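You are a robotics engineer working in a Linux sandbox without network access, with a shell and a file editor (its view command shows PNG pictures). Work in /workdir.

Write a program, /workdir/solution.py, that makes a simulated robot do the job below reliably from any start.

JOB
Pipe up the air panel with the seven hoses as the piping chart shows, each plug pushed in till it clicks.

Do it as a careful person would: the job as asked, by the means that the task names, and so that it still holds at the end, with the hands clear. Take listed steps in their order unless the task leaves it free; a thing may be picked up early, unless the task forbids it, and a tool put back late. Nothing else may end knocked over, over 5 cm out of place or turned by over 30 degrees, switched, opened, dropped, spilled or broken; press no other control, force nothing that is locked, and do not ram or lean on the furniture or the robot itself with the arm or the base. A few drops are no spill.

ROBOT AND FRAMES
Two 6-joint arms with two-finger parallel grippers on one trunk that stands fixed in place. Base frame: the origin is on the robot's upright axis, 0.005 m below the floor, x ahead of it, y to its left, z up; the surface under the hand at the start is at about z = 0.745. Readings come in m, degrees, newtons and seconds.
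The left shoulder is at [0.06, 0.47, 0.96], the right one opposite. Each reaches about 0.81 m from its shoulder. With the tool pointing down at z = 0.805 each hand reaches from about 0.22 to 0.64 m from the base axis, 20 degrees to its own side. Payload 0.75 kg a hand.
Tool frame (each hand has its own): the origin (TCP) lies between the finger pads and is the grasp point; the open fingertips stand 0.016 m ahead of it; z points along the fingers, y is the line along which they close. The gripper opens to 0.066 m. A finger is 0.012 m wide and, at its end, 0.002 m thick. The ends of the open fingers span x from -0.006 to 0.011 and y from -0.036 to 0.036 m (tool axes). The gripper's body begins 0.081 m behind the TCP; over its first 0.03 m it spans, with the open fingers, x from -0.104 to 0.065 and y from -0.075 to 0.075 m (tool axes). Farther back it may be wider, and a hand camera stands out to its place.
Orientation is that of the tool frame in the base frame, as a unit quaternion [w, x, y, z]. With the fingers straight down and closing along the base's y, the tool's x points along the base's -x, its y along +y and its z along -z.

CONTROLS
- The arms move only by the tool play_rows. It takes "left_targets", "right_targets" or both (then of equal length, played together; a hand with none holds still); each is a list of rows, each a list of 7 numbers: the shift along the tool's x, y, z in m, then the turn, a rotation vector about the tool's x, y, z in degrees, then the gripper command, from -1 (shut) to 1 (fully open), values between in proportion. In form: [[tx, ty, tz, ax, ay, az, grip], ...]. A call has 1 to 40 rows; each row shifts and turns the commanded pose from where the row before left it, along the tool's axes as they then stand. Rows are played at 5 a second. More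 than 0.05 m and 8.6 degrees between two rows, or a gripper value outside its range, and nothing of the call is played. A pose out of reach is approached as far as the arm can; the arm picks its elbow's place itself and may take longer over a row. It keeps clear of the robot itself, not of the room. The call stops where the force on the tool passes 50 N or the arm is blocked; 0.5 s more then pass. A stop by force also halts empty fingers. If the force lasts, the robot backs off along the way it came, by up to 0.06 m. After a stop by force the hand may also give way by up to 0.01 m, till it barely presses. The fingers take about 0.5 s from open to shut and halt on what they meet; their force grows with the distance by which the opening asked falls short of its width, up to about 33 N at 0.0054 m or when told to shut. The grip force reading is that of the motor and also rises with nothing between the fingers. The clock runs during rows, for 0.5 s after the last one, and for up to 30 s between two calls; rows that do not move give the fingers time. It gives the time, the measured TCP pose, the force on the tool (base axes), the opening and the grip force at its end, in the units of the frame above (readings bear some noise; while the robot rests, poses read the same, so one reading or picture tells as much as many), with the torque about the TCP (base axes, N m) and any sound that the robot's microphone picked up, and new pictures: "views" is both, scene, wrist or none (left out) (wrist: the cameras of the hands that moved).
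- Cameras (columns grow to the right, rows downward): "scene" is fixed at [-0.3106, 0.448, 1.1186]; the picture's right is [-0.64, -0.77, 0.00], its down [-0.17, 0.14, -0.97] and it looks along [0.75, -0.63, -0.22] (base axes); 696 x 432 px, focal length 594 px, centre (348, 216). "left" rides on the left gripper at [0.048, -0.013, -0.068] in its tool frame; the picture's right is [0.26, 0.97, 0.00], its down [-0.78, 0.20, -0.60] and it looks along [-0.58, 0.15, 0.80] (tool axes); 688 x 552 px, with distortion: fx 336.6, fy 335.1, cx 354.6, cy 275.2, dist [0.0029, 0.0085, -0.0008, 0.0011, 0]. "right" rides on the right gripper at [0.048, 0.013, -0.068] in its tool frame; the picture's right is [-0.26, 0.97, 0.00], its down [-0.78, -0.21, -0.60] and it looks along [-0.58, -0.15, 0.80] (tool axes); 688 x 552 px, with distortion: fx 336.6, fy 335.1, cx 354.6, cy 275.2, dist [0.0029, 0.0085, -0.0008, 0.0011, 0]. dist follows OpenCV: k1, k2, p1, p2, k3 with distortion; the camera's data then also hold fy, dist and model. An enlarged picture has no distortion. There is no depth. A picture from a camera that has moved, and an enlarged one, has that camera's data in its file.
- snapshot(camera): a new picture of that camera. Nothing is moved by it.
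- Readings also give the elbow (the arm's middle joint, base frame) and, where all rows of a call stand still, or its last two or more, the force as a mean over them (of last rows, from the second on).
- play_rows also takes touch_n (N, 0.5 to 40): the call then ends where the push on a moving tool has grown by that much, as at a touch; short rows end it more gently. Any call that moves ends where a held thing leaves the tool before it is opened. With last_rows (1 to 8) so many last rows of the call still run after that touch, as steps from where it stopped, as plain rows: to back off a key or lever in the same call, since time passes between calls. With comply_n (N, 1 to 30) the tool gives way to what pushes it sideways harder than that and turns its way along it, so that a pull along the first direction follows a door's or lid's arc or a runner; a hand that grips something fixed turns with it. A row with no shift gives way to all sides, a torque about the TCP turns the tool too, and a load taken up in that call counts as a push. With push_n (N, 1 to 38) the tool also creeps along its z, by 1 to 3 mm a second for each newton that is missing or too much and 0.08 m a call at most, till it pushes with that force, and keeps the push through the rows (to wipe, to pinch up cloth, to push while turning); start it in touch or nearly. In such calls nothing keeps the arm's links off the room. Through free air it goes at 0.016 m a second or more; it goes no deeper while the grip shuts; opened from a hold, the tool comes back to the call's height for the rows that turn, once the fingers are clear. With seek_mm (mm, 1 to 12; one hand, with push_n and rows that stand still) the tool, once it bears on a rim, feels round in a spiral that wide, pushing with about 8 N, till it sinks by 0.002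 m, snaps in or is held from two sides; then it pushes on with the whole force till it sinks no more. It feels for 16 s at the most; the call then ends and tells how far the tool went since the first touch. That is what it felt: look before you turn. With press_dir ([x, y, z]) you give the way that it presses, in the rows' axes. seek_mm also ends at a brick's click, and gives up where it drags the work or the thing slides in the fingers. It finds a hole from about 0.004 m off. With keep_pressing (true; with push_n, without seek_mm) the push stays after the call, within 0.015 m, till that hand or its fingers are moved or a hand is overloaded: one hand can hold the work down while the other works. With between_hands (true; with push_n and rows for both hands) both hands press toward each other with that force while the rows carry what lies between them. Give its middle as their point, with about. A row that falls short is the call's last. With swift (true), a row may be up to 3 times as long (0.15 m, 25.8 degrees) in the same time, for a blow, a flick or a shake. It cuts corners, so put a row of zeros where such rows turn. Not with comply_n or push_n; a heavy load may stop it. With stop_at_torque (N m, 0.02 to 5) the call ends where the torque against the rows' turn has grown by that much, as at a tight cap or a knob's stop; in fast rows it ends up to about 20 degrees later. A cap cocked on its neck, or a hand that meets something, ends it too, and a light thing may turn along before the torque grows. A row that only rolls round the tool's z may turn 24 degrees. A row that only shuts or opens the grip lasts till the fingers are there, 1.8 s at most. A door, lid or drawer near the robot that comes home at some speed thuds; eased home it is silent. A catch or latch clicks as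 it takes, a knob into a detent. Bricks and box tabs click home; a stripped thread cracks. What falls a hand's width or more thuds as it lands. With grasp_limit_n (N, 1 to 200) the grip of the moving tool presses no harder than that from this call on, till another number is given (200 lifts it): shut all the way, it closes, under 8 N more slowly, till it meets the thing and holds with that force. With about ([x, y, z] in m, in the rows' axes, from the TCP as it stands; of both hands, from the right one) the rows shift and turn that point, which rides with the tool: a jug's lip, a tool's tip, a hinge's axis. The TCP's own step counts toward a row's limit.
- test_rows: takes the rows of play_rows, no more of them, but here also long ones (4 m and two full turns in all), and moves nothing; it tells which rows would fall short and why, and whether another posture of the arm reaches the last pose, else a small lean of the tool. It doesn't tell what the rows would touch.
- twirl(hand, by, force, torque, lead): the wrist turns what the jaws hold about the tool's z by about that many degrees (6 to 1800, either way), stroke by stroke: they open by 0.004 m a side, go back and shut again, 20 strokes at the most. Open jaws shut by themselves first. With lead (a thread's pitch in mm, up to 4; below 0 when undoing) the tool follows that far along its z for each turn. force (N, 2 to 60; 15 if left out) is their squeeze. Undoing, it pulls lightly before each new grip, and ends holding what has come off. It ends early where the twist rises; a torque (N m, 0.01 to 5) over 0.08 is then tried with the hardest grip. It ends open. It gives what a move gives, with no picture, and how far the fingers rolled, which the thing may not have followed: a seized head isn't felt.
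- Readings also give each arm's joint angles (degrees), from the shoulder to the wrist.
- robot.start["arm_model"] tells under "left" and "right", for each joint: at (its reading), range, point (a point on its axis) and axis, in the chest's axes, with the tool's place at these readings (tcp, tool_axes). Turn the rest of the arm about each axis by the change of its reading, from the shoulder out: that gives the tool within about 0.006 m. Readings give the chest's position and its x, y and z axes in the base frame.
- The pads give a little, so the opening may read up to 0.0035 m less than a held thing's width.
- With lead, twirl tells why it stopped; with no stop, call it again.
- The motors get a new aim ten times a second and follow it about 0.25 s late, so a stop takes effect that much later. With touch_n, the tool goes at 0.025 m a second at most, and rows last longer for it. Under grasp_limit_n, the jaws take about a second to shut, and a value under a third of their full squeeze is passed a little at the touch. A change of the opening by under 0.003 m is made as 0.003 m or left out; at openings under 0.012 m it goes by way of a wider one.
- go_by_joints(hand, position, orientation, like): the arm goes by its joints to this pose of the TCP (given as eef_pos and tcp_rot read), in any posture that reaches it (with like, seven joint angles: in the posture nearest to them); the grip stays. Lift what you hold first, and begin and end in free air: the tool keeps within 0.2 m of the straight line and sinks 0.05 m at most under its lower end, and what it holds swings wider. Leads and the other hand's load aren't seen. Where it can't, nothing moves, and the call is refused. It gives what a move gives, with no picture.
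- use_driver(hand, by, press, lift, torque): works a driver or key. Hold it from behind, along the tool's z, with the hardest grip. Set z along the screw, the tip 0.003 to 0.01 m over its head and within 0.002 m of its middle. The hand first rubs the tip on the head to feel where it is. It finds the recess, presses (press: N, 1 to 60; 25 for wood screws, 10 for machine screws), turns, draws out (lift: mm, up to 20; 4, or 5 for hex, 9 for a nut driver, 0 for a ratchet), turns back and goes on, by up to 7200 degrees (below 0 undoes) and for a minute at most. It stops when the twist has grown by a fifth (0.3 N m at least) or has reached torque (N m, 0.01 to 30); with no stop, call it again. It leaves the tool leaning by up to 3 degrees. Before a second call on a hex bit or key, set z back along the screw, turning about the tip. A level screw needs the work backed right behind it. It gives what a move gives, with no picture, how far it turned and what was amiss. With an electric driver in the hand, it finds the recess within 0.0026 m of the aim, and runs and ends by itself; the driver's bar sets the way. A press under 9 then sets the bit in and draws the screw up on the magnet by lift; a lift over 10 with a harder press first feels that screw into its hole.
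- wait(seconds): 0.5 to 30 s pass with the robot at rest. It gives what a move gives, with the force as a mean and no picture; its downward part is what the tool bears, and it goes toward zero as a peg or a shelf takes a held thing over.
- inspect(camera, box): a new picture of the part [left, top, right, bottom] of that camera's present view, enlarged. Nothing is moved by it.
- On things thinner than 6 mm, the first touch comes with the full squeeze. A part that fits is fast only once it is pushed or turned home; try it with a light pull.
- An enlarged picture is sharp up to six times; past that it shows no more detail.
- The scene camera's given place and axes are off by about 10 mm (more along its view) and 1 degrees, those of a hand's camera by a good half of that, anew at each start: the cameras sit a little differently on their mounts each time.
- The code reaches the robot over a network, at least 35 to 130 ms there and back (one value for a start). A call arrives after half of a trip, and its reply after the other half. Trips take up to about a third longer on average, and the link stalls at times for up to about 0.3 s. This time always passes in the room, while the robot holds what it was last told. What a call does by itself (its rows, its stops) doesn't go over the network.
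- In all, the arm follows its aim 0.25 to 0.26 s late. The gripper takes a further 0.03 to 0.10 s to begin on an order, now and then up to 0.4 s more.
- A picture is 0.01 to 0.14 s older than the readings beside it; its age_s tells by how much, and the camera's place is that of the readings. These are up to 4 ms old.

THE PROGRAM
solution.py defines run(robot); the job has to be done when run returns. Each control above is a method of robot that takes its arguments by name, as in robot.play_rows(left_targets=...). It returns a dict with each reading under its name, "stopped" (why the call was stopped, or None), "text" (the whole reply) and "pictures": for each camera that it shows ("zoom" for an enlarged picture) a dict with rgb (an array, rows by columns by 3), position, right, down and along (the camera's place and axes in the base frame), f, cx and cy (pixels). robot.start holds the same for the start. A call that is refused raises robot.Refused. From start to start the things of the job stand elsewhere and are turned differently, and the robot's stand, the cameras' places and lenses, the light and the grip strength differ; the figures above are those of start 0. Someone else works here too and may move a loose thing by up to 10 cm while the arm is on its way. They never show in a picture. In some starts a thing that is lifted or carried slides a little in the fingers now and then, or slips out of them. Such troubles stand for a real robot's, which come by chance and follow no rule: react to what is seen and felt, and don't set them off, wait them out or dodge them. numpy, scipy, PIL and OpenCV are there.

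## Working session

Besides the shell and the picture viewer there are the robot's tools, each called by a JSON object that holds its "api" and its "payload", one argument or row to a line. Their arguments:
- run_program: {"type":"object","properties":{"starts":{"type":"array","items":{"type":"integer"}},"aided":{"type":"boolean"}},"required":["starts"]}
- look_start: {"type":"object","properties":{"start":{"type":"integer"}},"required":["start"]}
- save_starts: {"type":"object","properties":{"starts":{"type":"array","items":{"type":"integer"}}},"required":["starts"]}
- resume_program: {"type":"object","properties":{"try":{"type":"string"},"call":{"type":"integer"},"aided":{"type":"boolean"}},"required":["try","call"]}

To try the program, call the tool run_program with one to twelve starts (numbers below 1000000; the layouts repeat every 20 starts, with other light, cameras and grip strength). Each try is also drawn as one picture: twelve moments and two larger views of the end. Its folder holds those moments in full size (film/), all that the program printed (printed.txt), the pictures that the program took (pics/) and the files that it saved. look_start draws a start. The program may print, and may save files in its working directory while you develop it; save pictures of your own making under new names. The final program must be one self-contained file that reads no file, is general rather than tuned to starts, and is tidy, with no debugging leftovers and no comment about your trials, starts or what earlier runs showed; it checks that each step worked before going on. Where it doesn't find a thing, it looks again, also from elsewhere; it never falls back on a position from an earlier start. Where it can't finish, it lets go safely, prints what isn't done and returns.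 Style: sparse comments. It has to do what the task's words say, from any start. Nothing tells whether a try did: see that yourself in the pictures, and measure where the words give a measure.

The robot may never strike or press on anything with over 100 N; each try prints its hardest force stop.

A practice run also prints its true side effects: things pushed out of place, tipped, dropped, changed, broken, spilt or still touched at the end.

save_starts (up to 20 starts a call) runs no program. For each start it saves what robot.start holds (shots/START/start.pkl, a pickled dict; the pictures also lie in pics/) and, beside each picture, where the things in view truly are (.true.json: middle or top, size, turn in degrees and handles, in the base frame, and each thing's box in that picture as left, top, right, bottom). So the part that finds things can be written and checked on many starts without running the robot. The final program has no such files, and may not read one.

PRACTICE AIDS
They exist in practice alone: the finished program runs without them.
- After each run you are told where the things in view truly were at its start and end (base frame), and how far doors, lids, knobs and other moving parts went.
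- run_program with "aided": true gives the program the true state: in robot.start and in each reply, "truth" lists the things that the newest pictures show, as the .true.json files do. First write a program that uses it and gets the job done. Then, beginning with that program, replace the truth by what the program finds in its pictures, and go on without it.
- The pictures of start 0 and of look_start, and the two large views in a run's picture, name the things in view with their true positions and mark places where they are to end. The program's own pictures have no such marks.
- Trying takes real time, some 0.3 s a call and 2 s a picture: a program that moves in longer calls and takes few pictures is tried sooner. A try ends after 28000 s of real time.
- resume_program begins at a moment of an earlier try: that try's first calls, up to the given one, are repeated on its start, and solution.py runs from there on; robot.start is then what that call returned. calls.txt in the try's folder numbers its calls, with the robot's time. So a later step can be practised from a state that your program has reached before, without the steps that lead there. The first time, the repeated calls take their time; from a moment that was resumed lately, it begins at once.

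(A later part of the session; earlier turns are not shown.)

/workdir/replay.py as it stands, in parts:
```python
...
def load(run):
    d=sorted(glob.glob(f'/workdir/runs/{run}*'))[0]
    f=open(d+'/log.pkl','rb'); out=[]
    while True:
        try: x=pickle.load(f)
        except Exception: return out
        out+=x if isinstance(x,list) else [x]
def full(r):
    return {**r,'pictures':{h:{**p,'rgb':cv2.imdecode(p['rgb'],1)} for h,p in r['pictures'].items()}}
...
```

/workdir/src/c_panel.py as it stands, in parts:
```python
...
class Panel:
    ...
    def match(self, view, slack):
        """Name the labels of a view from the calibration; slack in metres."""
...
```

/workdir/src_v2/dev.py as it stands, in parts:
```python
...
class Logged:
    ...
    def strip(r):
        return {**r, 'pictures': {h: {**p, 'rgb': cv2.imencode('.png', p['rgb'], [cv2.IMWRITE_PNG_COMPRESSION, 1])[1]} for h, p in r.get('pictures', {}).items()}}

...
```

View /tmp/m.png

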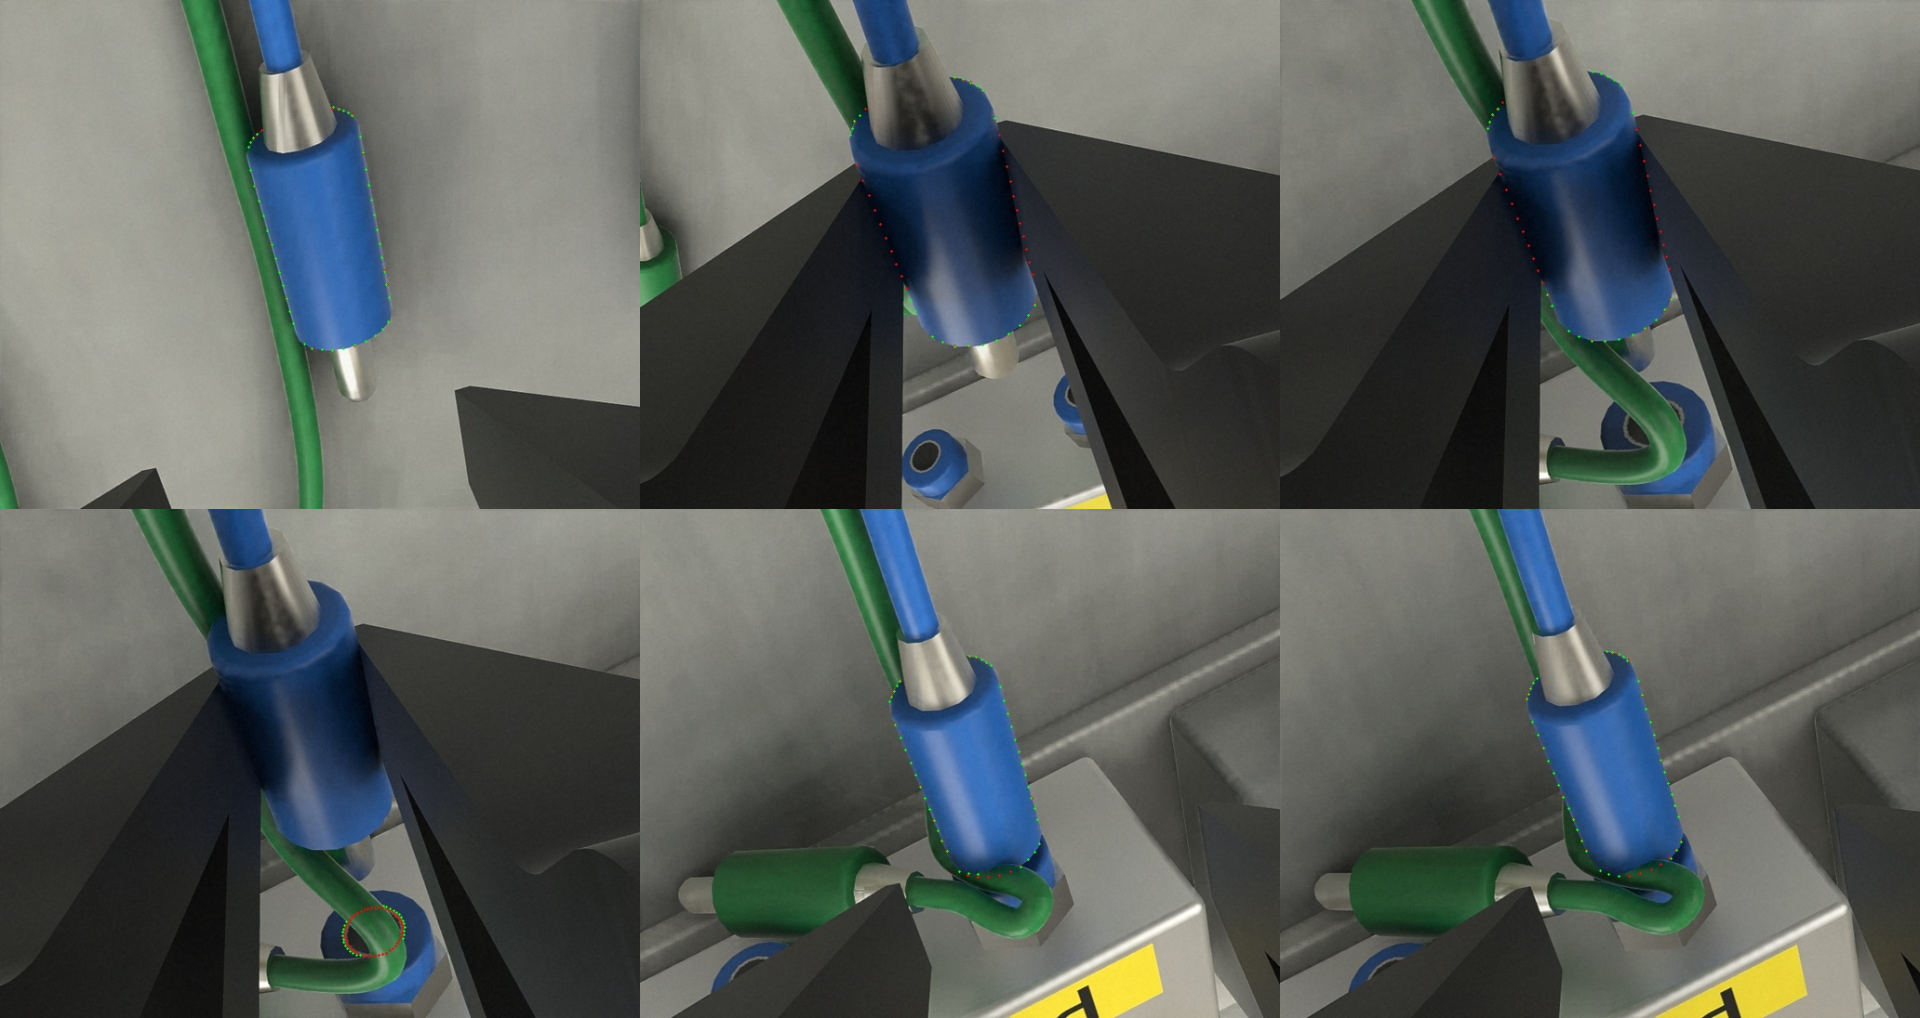

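```bash
cd /workdir; cp -r src src_v6; grep -n "GONE" -B28 runs/031_start1006/dbg.txt | cut -c1-140; cat replay.py; cat sm.sh
```

```text
16-   F 11 [7.64 0.37 0.43] [0, 1] 0.0 [-13.3, -0.9, -1.2]  
17-   F 14 [8.59 0.62 0.52] [0, 3.5] 0.0 [-20.3, -2.3, -0.6]  
18-   F 16 [10.86  0.37  0.38] [-3, 1.5] 0.0 [-20.2, 1.9, 0.2]  
19-   F 17 [13.46  0.28  0.09] [0, -1.5] 0.0 [-24.1, -1.6, 4.5] click 
20-  order [[3, 8], [7, 9], [5, 6], [4, 2], [0, 1], [10, 12], [11, 13]] options [(0.5, 3), (6.2, 6), (6.3, 5), (8.5, [11, 13]), (8.5, [0, 1]
21-STEP 2 168 call 79 connect blue [ 406. -171.] 10 to 3 right 15 0 sure 99
22-  loose [-1.51 -1.16  0.02] turn 1.8 tilt 0.3 q 0.89
23-  down [ 0.75 -0.16  0.87]   down [ 0.93  0.09 -0.76]   width 0.0122 32.7
24-  hold [ 2.45 -0.04 11.51] pitch 15.2 q 0.85 0.0122
25-  hold [ 2.47  0.   11.44] pitch 15.4 q 0.93 0.0122
26-  roll 30.0 bore [-0.33 -0.48 -0.62]
27-  peck [0.  0.5] [-1.39 -0.16  0.76] [ 2.23 -0.27  0.26]
28-   F 7 [ 4.03 -0.17  0.51] [0, 1] 0.0 [-5.2, 1.8, -4.1]  
29-   F 11 [ 6.78 -0.74  0.73] [0, 1] 0.0 [-8.6, 2.5, -3.8]  
30-   F 11 [ 8.45 -0.51  0.83] [0, 1] 0.0 [-15.7, -3.5, 0.9]  
31-   F 14 [ 8.62 -0.59  0.9 ] [0, 3.5] 0.0 [-18.5, -1.6, -1.2]  
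32-   F 16 [ 8.9  -0.6   0.78] [-3, 1.5] 0.0 [-20.1, 2.3, 1.1]  
33-   F 17 [ 9.56 -0.26  0.54] [0, -1.5] 0.0 [-22.9, -4.3, 3.9]  
34-   F 18 [ 9.66 -0.16  0.54] [3, 1.5] 0.0 [-21.3, -4.3, 0.9]  
35-   F 19 [ 9.85 -0.19  0.56] [0, 5] -0.1 [-24.1, -0.2, -2.3]  
36-   F 20 [ 9.74 -0.1   0.27] [0, 1] -0.6 [0.4, -1.7, 3.3]  
37-   F 21 [ 9.7  -0.09  0.28] [0, 3.5] -1.0 [0.7, -1.5, 0.5]  
38-   F 22 [ 9.72 -0.05  0.28] [-3, 1.5] -2.8 [-1.7, -2.2, 1.8]  
39-   F 23 [ 9.74 -0.1   0.15] [0, -1.5] -2.0 [-3.1, -3.4, 5.4]  
40-   F 24 [ 9.7  -0.09  0.2 ] [3, 1.5] -1.3 [-2.1, -2.0, -0.1]  
41-   F 25 [9.73 0.03 0.17] [0, 5] -3.0 [-4.2, -3.9, -0.3]  
42-   F 26 [9.73 0.06 0.26] [0, 1] -3.5 [-3.8, -4.0, -0.1]  
43-   F 27 [9.68 0.01 0.22] [0, 3.5] -4.0 [-5.5, -4.7, -4.6]  
44:GONE 3
import pickle,sys,cv2,numpy as np,glob
def load(run):
    d=sorted(glob.glob(f'/workdir/runs/{run}*'))[0]
    f=open(d+'/log.pkl','rb'); out=[]
    while True:
        try: x=pickle.load(f)
        except Exception: return out
        out+=x if isinstance(x,list) else [x]
def full(r):
    return {**r,'pictures':{h:{**p,'rgb':cv2.imdecode(p['rgb'],1)} for h,p in r['pictures'].items()}}
class End(BaseException): pass
class Fake:
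    replay=True
    class Refused(Exception): pass
    def __init__(s,run,stop=None):
        s.log=load(run);s.start=full(s.log[0][2]);s.i=0;s.stop=stop or len(s.log)
    def __getattr__(s,name):
        def f(**k):
            s.i+=1
            if s.i>=s.stop: raise End()
            n,k0,r=s.log[s.i]
            if n!=name or [a for a in k if 'targets' in a]!=[a for a in k0 if 'targets' in a]: print('DIVERGED at',s.i,n,name); raise End()
            return full(r)
        return f
if __name__=='__main__':
    g={};exec(open(sys.argv[2] if len(sys.argv)>2 else '/workdir/solution.py').read(),g)
    try: g['run'](Fake(sys.argv[1]))
    except End: pass
for d in runs/$1_start*; do f=$d/dbg.txt; echo "${d#runs/}: shifts $(grep -c '^STEP.*shift' $f) connects $(grep -c '^STEP.*connect' $f) press $(grep -c '^STEP.*press' $f) clicks $(grep -c click $f) pecks $(grep -c peck $f) $(grep -h END $f)"; grep -E '^(STEP|TROUBLE|GONE)' $f | sed -E 's/ +/ /g; s/\[ /[/g; s/STEP //; s/ sure 99//; s/ [0-9.]+ call / c/' | awk '/AGAIN/{print "   "$0} /^(TROUBLE|GONE)/{print "   "p" => "$0} {p=$0}' | sed "s/\['', ''\]//" | cut -c1-170; done
```

```bash
cd /workdir; grep -n "TROUBLE" -B3 runs/031_start1015/dbg.txt | cut -c1-200; grep -n "TROUBLE" -B3 runs/031_start1006/dbg.txt | cut -c1-200; cat src/e_cal.py
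```

```text
120-  consider yellow [4, 2] now 28.7 after 13.1 total 20.0
121-STEP 12 591 call 317 shift yellow [4, 2] left hose [423. 409.] -> [393. 289.] 0.085
122-  hose -6.0 0.76   down [ 0.37  0.3  -1.08]   width 0.0009 20.9
123:TROUBLE the fingers don't hold the right thing ['', ''] 
--
211-  consider yellow [7, 9] now 19.7 after 0.7 total 2.4
212-STEP 21 1004 call 529 shift yellow [7, 9] left hose [280. 203.] -> [295.   8.] 0.034
213-  hose -3.5 0.84   down [-0.81 -1.21 -0.71]   width 0.0 21.0
214:TROUBLE the fingers don't hold the right thing ['', ''] 
--
216-  consider yellow [7, 9] now 19.7 after 1.3 total 4.0
217-STEP 22 1042 call 543 shift yellow [7, 9] left hose [296. 199.] -> [326. -11.] 0.034
218-  hose -3.5 0.85   down [-0.65  0.86 -0.72]   width 0.0004 20.6
219:TROUBLE the fingers don't hold the right thing ['', ''] 
--
221-  consider yellow [7, 9] now 19.7 after 2.2 total 5.4
222-STEP 23 1082 call 557 shift yellow [7, 9] left hose [266. 193.] -> [296.  13.] 0.034
223-  hose -4.5 0.8   down [ 0.1  -0.56 -0.84]   width 0.0 19.3
224:TROUBLE the fingers don't hold the right thing ['', ''] 
211-  consider blue [0, 1] now 16.2 after 0.7 total 2.0
212-STEP 19 942 call 489 shift blue [0, 1] left hose [403.  73.] -> [403. 208.] 0.034
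213-  hose 1.5 0.87   down [-1.84  0.64  0.53]   down [-1.82  0.43  0.48]   width 0.0004 32.4
214:TROUBLE the fingers don't hold the right thing ['', ''] 
--
265-  order [[11, 13]] options [(3.0, [11, 13])]
266-  consider green [11, 13] now 10.5 after 0.9 total 2.3
267-STEP 26 1255 call 634 shift green [11, 13] right hose [ 282. -517.] -> [ 312. -637.] 0.034
268:  hose 1.0 0.8   down [-0.09  1.44  0.1 ]   down [ 0.1   1.43 -0.13] TROUBLE stopped while gripping ['', 'and): the force on the tool passed its limit at 62 N (the reading'] 


STATIONS = [0.63, 0.49, 0.35, 0.21, 0.07, -0.07, -0.21, -0.35, -0.49, -0.63]
LOOKOUTS = [0.385, 0.42, 0.35]
# Yaw, pitch and roll of the hand (degrees), the camera's distance, and how far beyond a label it aims.
OVERVIEWS = [(0, 20, -20, 0.3, 0.03), (-15, 20, -20, 0.3, 0.06), (0, 15, -25, 0.22, 0.02)]
SLANTS = [(0, 15, -10, 0.25), (-40, 5, -20, 0.2), (50, 0, -15, 0.17), (0, -20, -10, 0.13), (-35, 5, 10, 0.14),
          (35, 0, 0, 0.2)]


def usual_roll(arm, point):
    return -arm.side * np.clip(30 - 90 * point[1] * arm.side, 0, 30)


def overlook(arms, stations, x, opening=0.066):
    """Pictures of the table from over these values of y."""
    views = {}
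    for arm in sorted(arms, key=lambda a: a.parked):
        R = tool_axes(0, -22, -9 * arm.side)
        own = sorted((y for y in stations if y * arm.side > 0), key=abs)
        if own and abs(arm.pose()[0][1]) > abs(np.mean(own)):
            own.reverse()
        for y in own:
            if abs(y) < 0.3:
                arm.other.park()
            arm.set_opening(opening)
            if arm.move(arm.facing(np.array([x, y, 0.74]), 0.31, R), R, views="wrist"):
                views[y] = arm.view()
    return views


def learn_pinch(arm):
    """See what the fingers hide from the camera when they stand as they do round a plug."""
    arm.open_to(PINCH)
    views = list(overlook([arm], np.array([0.31, 0.42]) * arm.side, LOOKOUTS[0], PINCH).values())
    if views:
        arm.pinch = views[0], np.float32(ndi.binary_dilation(finger_mask(views), iterations=2))
        cv2.imwrite('pinch_%s.jpg' % arm.name, np.uint8(views[0].rgb[..., ::-1] * 0.7 + arm.pinch[1][..., None] * [0, 0, 70])); note('  pinch', [v.opening for v in views])  # dbg
    arm.open_to(0.066)


def face_label(arm, panel, labels, yaw, pitch, roll, distance, beyond=-0.02):
    """A picture of the first of these labels that the arm can face in this way, or None."""
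    R = tool_axes(yaw * arm.side, pitch, roll * arm.side)
    for i in labels:
        target = panel.world(LABELS[i].mean(0)) + beyond * panel.inward
        if arm.move(arm.facing(target, distance, R), R, views="wrist"):
            panel.views.append(arm.view())
            return panel.views[-1]
    return None


def study_labels(arm, panel):
    """Look at the labels on the arm's side from many angles, from afar till they are recognised."""
    count = sum(panel.mouth(i)[1] * arm.side > -0.05 for i in range(14))
    own = list(range(14))[::arm.side][:max(6, count)]
    for skip, overview in itertools.product((0, 2), OVERVIEWS):
        view = face_label(arm, panel, own[::-1][skip:], *overview)
        if view and panel.recognise(view):
            break
    else:
        return False
    for k, slant in enumerate(SLANTS):
        panel.fit()
        wanted = own[(len(SLANTS) - 1 - k) * len(own) // len(SLANTS)]
        face_label(arm, panel, sorted(own, key=lambda i: abs(i - wanted)), *slant)
        panel.match_all(14 * MM, [arm])
    panel.fit()
    for i in own:
        face_label(arm, panel, [i], 0, 15, usual_roll(arm, panel.mouth(i)) * arm.side, 0.135)
    panel.match_all(14 * MM, [arm])
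    panel.tips[arm] = find_fingertips(arm, [view for view in panel.views if view.arm is arm])
    panel.fit()
    return True


def calibrate(arms, panel):
    """Learn the errors of both arms from the labels; True if each one's pictures agree."""
    for arm in sorted(arms, key=lambda a: -len(panel.named(a))):
        arm.other.park()
        learn_pinch(arm)
        if not study_labels(arm, panel):
            return False
    for slack in (8 * MM, 4 * MM, 4 * MM):
        panel.match_all(slack, arms)
        miss = panel.fit()
    counts = [(len(panel.named(arm)), sum(v.arm is arm and len(v.quads) > 1 for v in panel.views)) for arm in arms]
    note('  calibrated', round(miss, 2), counts)  # dbg
    return miss < 1.0 and all(named >= max(8, 0.8 * taken) for named, taken in counts)


def find_panel(arms):
    for x in LOOKOUTS[0] + np.array([0, 0.04, 0.075, -0.035]):
        for arm in arms:
            arm.par[:] = 0
        survey = overlook(arms, STATIONS[1:-1], x)
        panel = Panel(arms, list(survey.values()))
        if panel.guess() and calibrate(arms, panel):
            return panel, survey
    raise Trouble("the panel isn't found")
```

```bash
cd /workdir; cat > /tmp/q.py <<'E'
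import sys; sys.path.insert(0,'/workdir')
from replay import *
L=load('031_start1006')
for i in range(95,112):
    n,k,r=L[i]
    print(i,n,r.get('right_force'),r.get('right_gripper_width'),r.get('right_grasp_force'),r.get('right_eef_pos'),r.get('stopped'), [l for l in r['text'].splitlines() if not l.startswith(('left','right','chest','time'))][:3])
E
python /tmp/q.py | cut -c1-400
```

```text
95 play_rows [-3.9, -3.6, 1.2] 0.0122 33.3 [0.4782, -0.018, 0.7814] None []
96 play_rows [-3.8, -2.6, 1.1] 0.0122 33.2 [0.4783, -0.019, 0.7821] None []
97 play_rows [-4.0, -2.9, 1.3] 0.0122 33.5 [0.4819, -0.0194, 0.7816] None []
98 play_rows [-5.2, 1.8, -4.1] 0.0122 32.9 [0.4837, -0.0195, 0.7819] None []
99 play_rows [-8.6, 2.5, -3.8] 0.0122 33.3 [0.4863, -0.0202, 0.7819] None []
100 play_rows [-15.7, -3.5, 0.9] 0.0122 33.2 [0.488, -0.0202, 0.782] None []
101 play_rows [-18.5, -1.6, -1.2] 0.0122 32.7 [0.4882, -0.0203, 0.7822] None []
102 play_rows [-20.1, 2.3, 1.1] 0.0122 33.0 [0.4885, -0.0204, 0.7822] None []
103 play_rows [-22.9, -4.3, 3.9] 0.0122 33.3 [0.4892, -0.0201, 0.782] None []
104 play_rows [-21.3, -4.3, 0.9] 0.0122 32.7 [0.4893, -0.02, 0.782] None []
105 play_rows [-24.1, -0.2, -2.3] 0.0122 32.8 [0.4895, -0.0201, 0.782] None []
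106 play_rows [0.4, -1.7, 3.3] 0.0122 33.2 [0.4894, -0.02, 0.7817] None []
107 play_rows [0.7, -1.5, 0.5] 0.0122 33.3 [0.4894, -0.02, 0.7817] None []
108 play_rows [-1.7, -2.2, 1.8] 0.0122 33.5 [0.4894, -0.02, 0.7817] None []
109 play_rows [-3.1, -3.4, 5.4] 0.0122 32.8 [0.4894, -0.0201, 0.7815] None []
110 play_rows [-2.1, -2.0, -0.1] 0.0122 33.2 [0.4894, -0.02, 0.7816] None []
111 play_rows [-4.2, -3.9, -0.3] 0.0122 32.9 [0.4894, -0.0198, 0.7815] None []
```

```bash
cd /workdir; cat > /tmp/q.py <<'E'
import sys; sys.path.insert(0,'/workdir')
from replay import *
L=load('031_start1006')
print(L[106][2]['text'])
print(np.round(L[106][1]['right_targets'],4))
for i in range(112,118):
    n,k,r=L[i]
    print(i,n,r.get('right_force'),r.get('right_gripper_width'),r.get('right_eef_pos'),r.get('stopped'))
E
python /tmp/q.py | cut -c1-300; cat > /tmp/q2.py <<'E'
import glob,re
for f in sorted(glob.glob('/workdir/runs/0[23]*/dbg.txt')):
    prev=None; step=''
    for l in open(f):
        if l.startswith('STEP'): step=l.strip()[:70]
        m=re.match(r'\s+F (\d+) \[(.*?)\] \[(.*?)\] (\S+) \[(.*?)\]',l)
        if m:
            F=int(m[1]); fx=-float(m[5].split(',')[0])
            if prev and prev[1]>12 and fx<0.35*F: print(f[14:28],step,'|',prev[2].strip()[:70],'->',l.strip()[:70])
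            prev=F,fx,l
        else: prev=None
E
python /tmp/q2.py; grep -h "^   F" runs/0[23]*/dbg.txt | awk '{for(i=1;i<=NF;i++) if ($i ~ /\]$/) c[++k]=i; print $(c[2]+1); k=0}' | sort -n | uniq -c | awk '$2!=0' | wc -l
```

```text
time_s: 213.4
left_eef_pos: [0.3212, 0.5133, 1.0011]
left_tcp_rot: [0.004, -0.018, 0.999, -0.044]
left_force: [-0.2, -0.5, 0.1]
left_moment: [-0.02, 0.05, -0.03]
left_gripper_width: 0.0659
left_grasp_force: 0.0
left_joint angles: [-13.2, -16.1, 0.0, 118.6, 5.1, 78.3, -12.3]
left_elbow: [0.0339, 0.4639, 1.2651]
right_eef_pos: [0.4894, -0.02, 0.7817]
right_tcp_rot: [0.129, 0.084, 0.955, 0.253]
right_force: [0.4, -1.7, 3.3]
right_moment: [-0.02, -0.13, -0.04]
right_gripper_width: 0.0122
right_grasp_force: 33.2
right_joint angles: [43.9, 48.7, 0.0, 74.3, 17.7, 25.9, 40.0]
right_elbow: [0.2509, -0.2859, 1.1131]
right joints allow a turn about the tool's z of: [130.0, -210.0]
chest position: [-0.0001, 0.0, 0.9601]
chest axes: [[1.0, 0.0, 0.0001], [0.0, 1.0, 0.0], [-0.0001, 0.0, 1.0]]
[[ 1.300e-03 -2.200e-03  1.600e-03  2.597e-01  1.845e-01  3.310e-02
  -1.000e+00]
 [ 1.500e-03 -2.700e-03  1.900e-03  3.116e-01  2.214e-01  3.990e-02
  -1.000e+00]
 [ 5.000e-04 -9.000e-04  6.000e-04  1.038e-01  7.380e-02  1.330e-02
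  -1.000e+00]]
112 play_rows [-3.8, -4.0, -0.1] 0.0122 [0.4894, -0.0198, 0.7817] None
113 play_rows [-5.5, -4.7, -4.6] 0.0122 [0.4894, -0.0199, 0.7817] None
114 play_rows [0.9, 0.8, 0.4] 0.0122 [0.4097, 0.0239, 0.7691] None
115 play_rows [-1.2, -0.2, 0.7] 0.0212 [0.4093, 0.0227, 0.7688] None
116 play_rows [2.4, 4.1, -1.4] 0.0212 [0.3293, 0.0346, 0.8143] None
117 play_rows [-0.5, -0.1, -1.4] 0.0659 [0.3544, -0.0652, 0.9739] None
020_start5/dbg STEP 15 687 call 371 connect yellow [ 528. -133.] 10 to 7 right 25 0 s | F 16 [ 8.09  2.52 -3.59] [-3, 1.5] -0.4 [-24.0, -7.9, 2.9] -> F 17 [ 7.81  2.09 -2.87] [0, -1.5] 0.0 [-0.9, -4.0, 2.1]
020_start9/dbg STEP 11 514 call 271 connect green [504.   3.] -35 to 13 right 15 15 s | F 16 [8.07 0.62 2.7 ] [-3, 1.5] 0.0 [-24.6, -2.3, 1.3] -> F 17 [ 37.87 -31.89  15.97] [0, -1.5] 0.0 [-0.3, 0.5, 0.5]  and): the 
021_start12/db STEP 18 820 call 454 connect red [ 457. -217.] 70 to 10 right 20 0 sur | F 21 [10.88  0.58  0.69] [0, 3.5] 0.0 [-22.7, -1.8, -1.5] -> F 22 [10.96 -0.44  0.4 ] [-3, 1.5] -1.7 [-3.1, -3.0, 3.1]  and): the a
021_start14/db STEP 14 748 call 417 connect blue [ 458. -151.] 10 to 3 right 20 0 sur | F 14 [ 9.36  0.41 -0.48] [0, 3.5] 0.0 [-19.9, -5.1, -0.4] -> F 16 [11.34 -0.23 -0.28] [-3, 1.5] -1.0 [0.0, -1.1, 3.6]  and): the ar
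021_start18/db STEP 22 1023 call 551 connect green [408. -47.] 20 to 11 right 15 0 su | F 21 [ 7.7  -0.78  1.09] [0, 3.5] 0.0 [-27.5, -3.0, -1.1] -> F 22 [ 7.63 -0.95  1.26] [-3, 1.5] -0.7 [-1.7, -2.6, 3.2]  and): the a
021_start18/db STEP 23 1084.1 call 587 press 11 right | F 21 [8.78 0.8  0.95] [0, 3.5] 0.0 [-27.7, -4.3, -1.2] -> F 22 [9.62 0.27 0.8 ] [-3, 1.5] -0.6 [-1.1, -0.9, 1.1] click and): the
022_start35/db STEP 19 727 call 394 connect green [462.  -2.] 75 to 11 right 20 0 sur | F 14 [10.39 -1.37  1.05] [0, 3.5] 0.0 [-18.0, -5.2, -3.3] -> F 16 [ 30.72 -17.4   11.46] [-3, 1.5] 0.0 [-0.1, -0.4, 0.3]  and): the
022_start42/db STEP 24 1074 call 575 connect green [418. -38.] 70 to 11 right 15 0 su | F 21 [10.83 -0.76 -0.56] [0, 3.5] 0.0 [-24.7, 0.1, -4.9] -> F 22 [12.63 -0.93 -0.45] [-3, 1.5] -0.4 [-1.1, -1.5, 0.9] click and): 
027_start23/db STEP 9 468 call 251 connect yellow [388. 157.] -10 to 4 left 15 0 sure | F 17 [11.76 -1.13 -0.5 ] [0, -1.5] 0.0 [-20.1, 1.4, 0.7] -> F 18 [13.3   0.05 -0.36] [3, 1.5] 0.6 [-0.9, 1.7, -0.5] click nd): the
027_start25/db STEP 11 549 call 296 connect yellow [ 524. -135.] 5 to 7 right 25 0 su | F 14 [ 7.93 -0.23 -0.54] [0, 3.5] 0.0 [-17.1, -2.1, -3.3] -> F 16 [ 8.95 -0.59 -0.14] [-3, 1.5] -0.4 [-1.6, -2.6, 1.8]  and): the a
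027_start25/db STEP 15 729 call 386 connect red [ 486. -241.] 35 to 10 right 15 0 sur | F 21 [ 9.43 -0.08  0.15] [0, 3.5] 0.0 [-20.6, -0.9, -3.6] -> F 22 [ 9.97 -0.42  0.46] [-3, 1.5] -0.4 [-3.7, -2.1, 2.6]  and): the a
027_start25/db STEP 16 788.8 call 420 press 10 right | F 21 [7.19 1.31 0.15] [0, 3.5] 0.0 [-25.8, -2.5, -2.1] -> F 22 [7.58 0.97 0.55] [-3, 1.5] -0.4 [-1.4, -2.0, 1.2]  and): the arm 
027_start26/db STEP 13 617 call 327 connect yellow [478.  82.] -20 to 4 left 20 0 sur | F 17 [ 9.37 -0.04  0.04] [0, -1.5] 0.0 [-19.6, 0.5, 1.0] -> F 18 [9.09 0.32 0.78] [3, 1.5] 1.3 [-2.4, 3.9, 3.8]  nd): the arm was 
027_start32/db STEP 13 604 call 339 connect green [525.  10.] 55 to 11 right 25 0 sur | F 22 [12.01  0.28  0.06] [-3, 1.5] -0.8 [-28.4, -1.7, 0.6] -> F 23 [11.88 -0.67 -0.08] [0, -1.5] 0.0 [-3.3, -2.4, 0.5]  and): the ar
027_start32/db STEP 17 802 call 445 connect red [ 457. -216.] 70 to 10 right 20 0 sur | F 21 [11.22  0.47  1.08] [0, 3.5] 0.0 [-26.7, -2.8, -3.2] -> F 22 [13.15 -0.86  0.82] [-3, 1.5] -1.6 [-2.7, -3.2, -1.2] click and):
028_start43/db STEP 9 498 call 256 connect yellow [388. 155.] -15 to 4 left 15 0 sure | F 17 [11.26 -0.48 -0.5 ] [0, -1.5] 0.0 [-19.2, 0.2, 2.6] -> F 18 [12.07  0.44 -0.49] [3, 1.5] 0.6 [-2.5, 3.4, 3.5]  nd): the arm w
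031_start1006/ STEP 2 168 call 79 connect blue [ 406. -171.] 10 to 3 right 15 0 sure  | F 19 [ 9.85 -0.19  0.56] [0, 5] -0.1 [-24.1, -0.2, -2.3] -> F 20 [ 9.74 -0.1   0.27] [0, 1] -0.6 [0.4, -1.7, 3.3]
031_start1006/ STEP 14 713 call 370 connect yellow [391.  98.] -30 to 4 left 20 0 sur | F 18 [11.17 -0.51 -0.9 ] [3, 1.5] 1.3 [-21.8, 3.6, -2.6] -> F 19 [11.27  0.28  0.11] [0, 5] 0.3 [-3.0, 3.8, 2.2]  nd): the arm was
031_start811/d STEP 5 330.3 call 175 press 8 right | F 27 [ 8.36  1.76 -0.58] [0, 3.5] 0.0 [-31.8, -4.6, -1.3] -> F 28 [ 7.98  1.64 -0.78] [-3, 1.5] -0.8 [-1.4, -0.3, 3.2]  and): the a
031_start811/d STEP 6 387.0 call 211 press 8 right | F 27 [ 9.4   1.19 -1.47] [0, 3.5] 0.0 [-32.4, -4.1, 2.7] -> F 28 [ 9.05  1.18 -1.39] [-3, 1.5] -0.8 [-2.1, -1.9, 3.2]  and): the a
031_start811/d STEP 7 446.4 call 247 press 8 right | F 27 [ 8.83  1.21 -2.24] [0, 3.5] 0.0 [-31.7, -1.1, -0.3] -> F 28 [ 8.37  1.21 -2.28] [-3, 1.5] -0.8 [-1.8, -1.5, 4.1]  and): the a
031_start811/d STEP 8 510.5 call 285 press 8 right | F 27 [ 7.75  1.54 -1.67] [0, 3.5] 0.0 [-29.5, -4.4, -0.4] -> F 28 [ 7.31  1.51 -1.79] [-3, 1.5] -0.8 [-1.4, -1.9, 3.2]  and): the a
031_start811/d STEP 9 574.1 call 323 press 8 right | F 28 [ 9.2   0.94 -1.1 ] [-3, 1.5] -0.8 [-35.5, -1.3, 0.6] -> F 29 [ 8.74  1.07 -1.18] [0, -1.5] 0.0 [-2.1, -1.1, 3.0]  and): the ar
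36
```

```bash
cd /workdir; cat > /tmp/q.py <<'E'
import sys; sys.path.insert(0,'/workdir')
from replay import *
L=load('031_start1015')
ims=[]
for a in (317,529,543,557):
    for i in range(a+1,a+10):
        n,k,r=L[i]
        print(i,n,r.get('left_force'),r.get('left_gripper_width'),r.get('left_grasp_force'),r.get('left_eef_pos'),list(r['pictures']))
        if r['pictures'] and i<a+5: ims.append(full(r)['pictures']['left']['rgb'][...,::-1])
cv2.imwrite('/tmp/m.png',np.vstack([np.hstack(ims[:2]),np.hstack(ims[2:4])]))
E
python /tmp/q.py | cut -c1-300; grep -h "  hose" runs/031_start1015/dbg.txt | cut -c1-120;  grep -h "calibrated\|^panel" runs/031_start1015/dbg.txt
```

```text
318 play_rows [3.0, 0.5, 1.2] 0.0661 0.0 [0.3324, 0.5123, 1.0032] []
319 play_rows [-2.8, 0.7, -0.1] 0.0301 0.1 [0.4239, 0.4097, 0.8817] []
320 play_rows [1.1, -0.8, 1.6] 0.0301 0.1 [0.4192, 0.4102, 0.8032] ['left']
321 play_rows [-0.3, -0.3, 1.6] 0.0121 0.0 [0.4179, 0.409, 0.7699] []
322 play_rows [0.7, -0.6, 1.2] 0.0121 0.0 [0.4165, 0.4103, 0.7692] []
323 play_rows [-1.0, 0.7, 7.2] 0.0115 0.0 [0.4161, 0.4105, 0.7559] []
324 play_rows [0.9, 0.4, 5.2] 0.0009 20.9 [0.4175, 0.4104, 0.756] []
325 play_rows [1.2, -0.4, 0.2] 0.013 0.0 [0.4174, 0.4105, 0.7561] []
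326 play_rows [0.1, 1.1, -1.9] 0.013 0.1 [0.4194, 0.4097, 0.8353] []
530 play_rows [2.4, -2.8, -0.5] 0.0301 0.2 [0.2773, 0.2014, 0.8844] []
531 play_rows [1.1, 0.3, 0.8] 0.0301 0.1 [0.2776, 0.2037, 0.805] ['left']
532 play_rows [-0.4, 0.8, 1.0] 0.0121 0.0 [0.2766, 0.2022, 0.767] []
533 play_rows [0.8, 0.1, 1.3] 0.0121 0.2 [0.2786, 0.1985, 0.7699] []
534 play_rows [0.8, -0.5, 0.9] 0.0121 0.0 [0.2773, 0.1988, 0.7691] []
535 play_rows [-1.0, 1.3, 8.5] 0.0115 0.0 [0.2768, 0.1992, 0.7563] []
536 play_rows [-2.8, -0.2, 7.3] 0.0 21.0 [0.277, 0.1977, 0.7561] []
537 play_rows [-1.6, 2.4, 4.8] 0.0121 0.0 [0.277, 0.1988, 0.7561] []
538 play_rows [-0.4, -0.8, -2.6] 0.013 0.0 [0.2769, 0.1961, 0.8353] []
544 play_rows [2.3, -0.2, 0.2] 0.0655 0.1 [0.3289, 0.5142, 1.0016] []
545 play_rows [-2.3, 0.9, -0.3] 0.0304 0.2 [0.2949, 0.1984, 0.8811] []
546 play_rows [0.2, -0.2, 1.2] 0.0304 0.1 [0.2941, 0.1998, 0.8048] ['left']
547 play_rows [0.5, -1.0, 1.6] 0.0124 0.1 [0.2956, 0.1964, 0.7686] []
548 play_rows [0.4, 0.2, 2.0] 0.0124 0.1 [0.2938, 0.1966, 0.7687] []
549 play_rows [-2.8, 3.4, 10.6] 0.0119 0.0 [0.2938, 0.1967, 0.7562] []
550 play_rows [-2.1, 2.0, 8.8] 0.0004 20.6 [0.2939, 0.1948, 0.7563] []
551 play_rows [-3.6, 5.7, 8.4] 0.0113 0.0 [0.2928, 0.1997, 0.7565] []
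552 play_rows [0.4, -0.3, -2.1] 0.0133 0.0 [0.2938, 0.1944, 0.8333] []
558 play_rows [2.6, 0.2, 0.9] 0.0661 0.1 [0.3291, 0.5147, 1.0029] []
559 play_rows [-0.6, 2.2, 0.0] 0.0301 0.0 [0.2625, 0.1923, 0.8804] []
560 play_rows [-0.3, -1.7, 1.4] 0.0301 0.0 [0.2667, 0.194, 0.8042] ['left']
561 play_rows [-0.5, -1.3, 1.1] 0.0121 0.0 [0.2668, 0.1995, 0.7696] []
562 play_rows [-0.6, -0.2, 1.1] 0.0121 0.2 [0.2654, 0.2003, 0.7692] []
563 play_rows [-0.5, 0.2, 1.4] 0.0121 0.0 [0.2659, 0.1976, 0.7687] []
564 play_rows [-1.8, 1.6, 7.7] 0.0115 0.0 [0.266, 0.1981, 0.7562] []
565 play_rows [-0.8, -0.9, 9.5] 0.0 19.3 [0.2661, 0.1975, 0.7561] []
566 play_rows [-0.7, -0.4, -0.6] 0.013 0.0 [0.266, 0.1969, 0.7562] []
  hose -1.0 0.84   down [-0.8  -0.3  -0.83]   width 0.0025 20.9
  hose 0.5 0.84   down [-0.92 -0.67 -0.86]   width 0.0029 21.6
  hose 2.0 0.83   down [ 0.36 -0.32 -1.08]   width 0.0025 21.3
  hose -0.5 0.84   down [-0.36 -0.75 -1.08]   width 0.0027 21.1
  hose -6.0 0.76   down [ 0.37  0.3  -1.08]   width 0.0009 20.9
  hose 4.5 0.82   down [-3.01 -0.31 -0.91]   width 0.0016 20.6
  hose -1.0 0.84   down [-0.23  1.36  1.25]   down [-0.16  0.7   1.01]   width 0.0027 21.2
  hose -3.5 0.84   down [-0.81 -1.21 -0.71]   width 0.0 21.0
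  hose -3.5 0.85   down [-0.65  0.86 -0.72]   width 0.0004 20.6
  hose -4.5 0.8   down [ 0.1  -0.56 -0.84]   width 0.0 19.3
  hose 0.0 0.88   down [-1.03  1.11 -0.61]   width 0.0016 21.3
  hose -1.0 0.85   down [-0.37  2.1   0.76]   down [-0.26  2.1   0.65]   width 0.0025 20.6
  calibrated 0.52 [(24, 24), (13, 12)]
panel [537.16 458.13 784.83   7.02  96.96]
```

View /tmp/m.png

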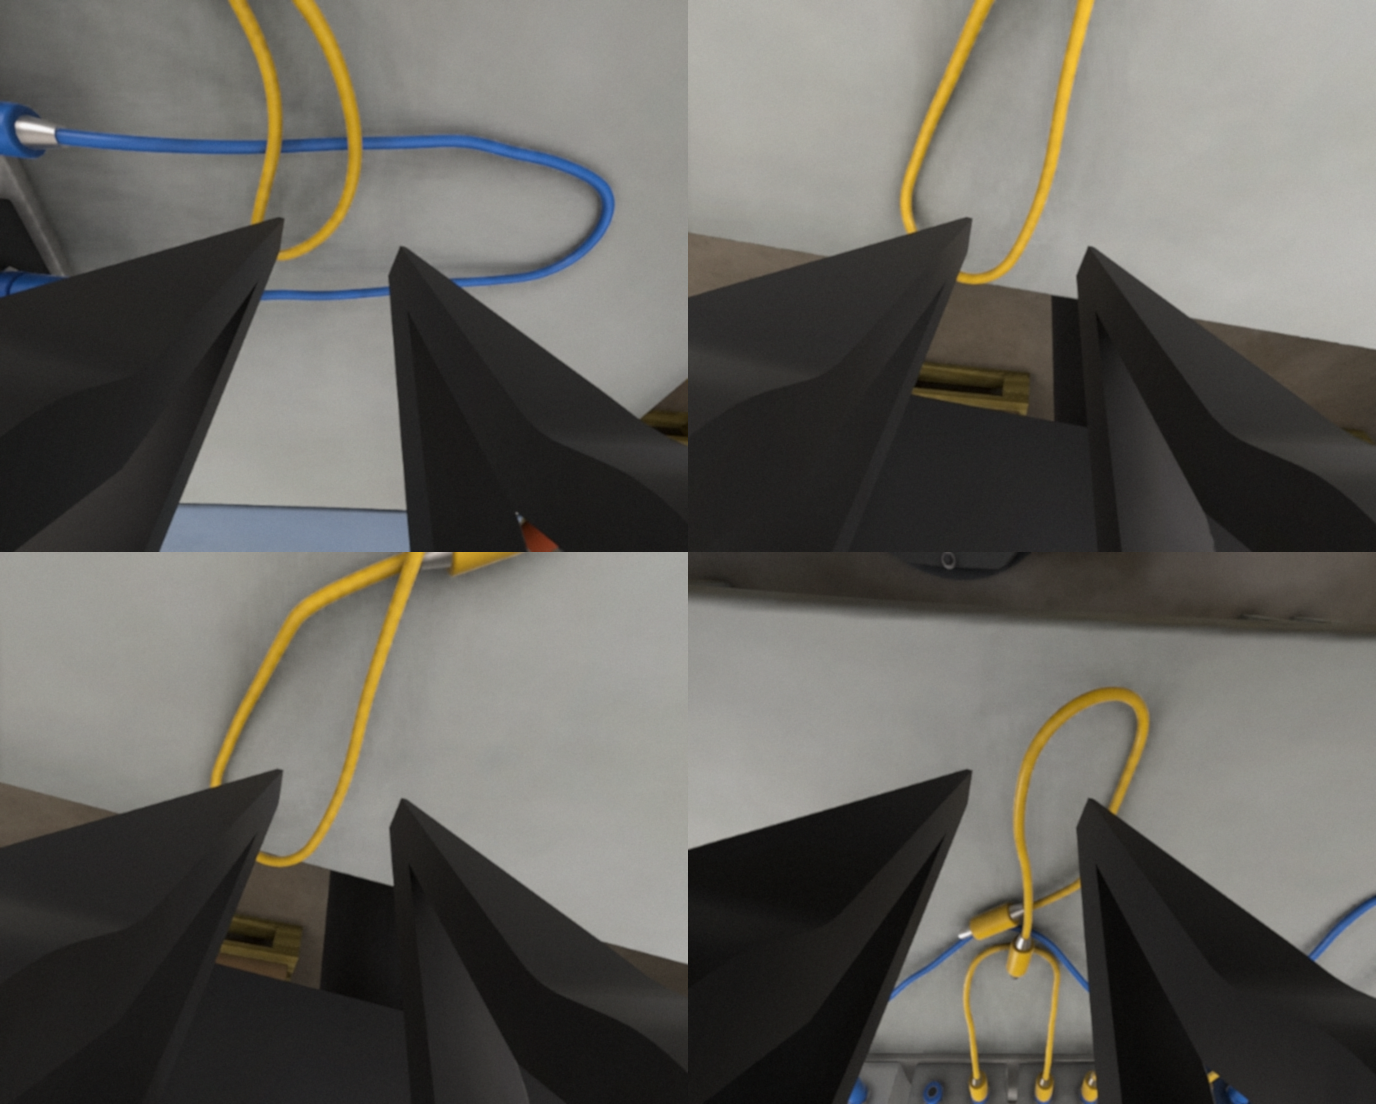

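```bash
cd /workdir; grep -h -o "passed its limit at [0-9]* N" runs/0[23]*/calls.txt runs/0[23]*/dbg.txt | sort | uniq -c; head -5 runs/031_start1006/calls.txt | cut -c1-200; cat > /tmp/q.py <<'E'
import sys; sys.path.insert(0,'/workdir')
from replay import *
L=load('031_start1006')
for i in range(635,645):
    n,k,r=L[i]
    print(i,n,r.get('right_force'),r.get('right_gripper_width'),r.get('right_grasp_force'),r.get('right_eef_pos'),r.get('right_tcp_rot'),r.get('right_joint angles'),r.get('stopped'))
    if r['pictures'] and i<639: cv2.imwrite('/tmp/m.png',full(r)['pictures']['right']['rgb'][...,::-1])
E
python /tmp/q.py | cut -c1-520
```

```text
      1 passed its limit at 52 N
      1 passed its limit at 62 N
1 1.7 s play_rows
2 3.3 s play_rows
3 5.0 s play_rows
4 6.9 s play_rows
5 8.6 s play_rows
635 play_rows [2.5, 0.2, 0.8] 0.0659 0.0 [0.3234, -0.5191, 0.9995] [0.001, 0.02, 1.0, 0.006] [-11.1, -15.8, 0.0, 118.5, 0.7, 77.4, -9.0] None
636 play_rows [1.4, 0.0, 2.1] 0.0299 0.1 [0.2821, -0.5171, 0.8779] [-0.009, 0.438, 0.899, 0.002] [-12.3, -11.9, 0.0, 140.7, 0.5, 52.1, 39.4] None
637 play_rows [0.4, -0.9, 1.2] 0.0299 0.2 [0.2829, -0.518, 0.804] [-0.004, 0.441, 0.897, 0.0] [-12.3, 2.0, 0.0, 145.8, 0.3, 32.7, 39.8] None
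638 play_rows [2.0, 0.2, 0.8] 0.013 0.1 [0.2837, -0.5166, 0.7684] [0.002, 0.439, 0.898, 0.001] [-11.9, 10.2, 0.0, 147.1, 0.3, 22.6, 39.9] None
639 play_rows [0.6, -1.0, 1.0] 0.013 0.1 [0.2839, -0.5182, 0.77] [0.002, 0.442, 0.897, 0.001] [-12.2, 9.8, 0.0, 147.0, 0.2, 22.9, 40.1] None
640 play_rows [-1.4, -0.3, 15.7] 0.0133 1.1 [0.2839, -0.5177, 0.7569] [0.004, 0.442, 0.897, 0.001] [-12.1, 13.0, 0.0, 147.1, 0.3, 19.4, 40.1] None
641 play_rows [-5.5, -1.0, 30.8] 0.0137 1.8 [0.2841, -0.5177, 0.7567] [0.004, 0.442, 0.897, 0.002] [-12.1, 13.1, 0.0, 147.1, 0.3, 19.3, 40.0] None
642 play_rows [-0.8, 1.9, 8.9] 0.0018 33.0 [0.2799, -0.5214, 0.7568] [-0.002, 0.444, 0.896, -0.002] [-13.0, 13.0, 0.0, 147.3, -0.4, 20.0, 39.9] stopped in row 1 (right hand): the force on the tool passed its limit at 62 N (the readings are from after the stop); the commanded pose is now the measured one
643 play_rows [-2.0, -1.9, 8.0] 0.0122 0.1 [0.2782, -0.5226, 0.7569] [-0.004, 0.444, 0.896, -0.004] [-13.3, 12.9, 0.0, 147.3, -0.9, 20.3, 40.3] None
644 play_rows [0.3, 0.4, -2.1] 0.013 0.1 [0.2771, -0.5221, 0.8313] [-0.003, 0.446, 0.895, -0.003] [-13.2, -4.6, 0.0, 145.4, -0.5, 39.6, 40.2] None
```

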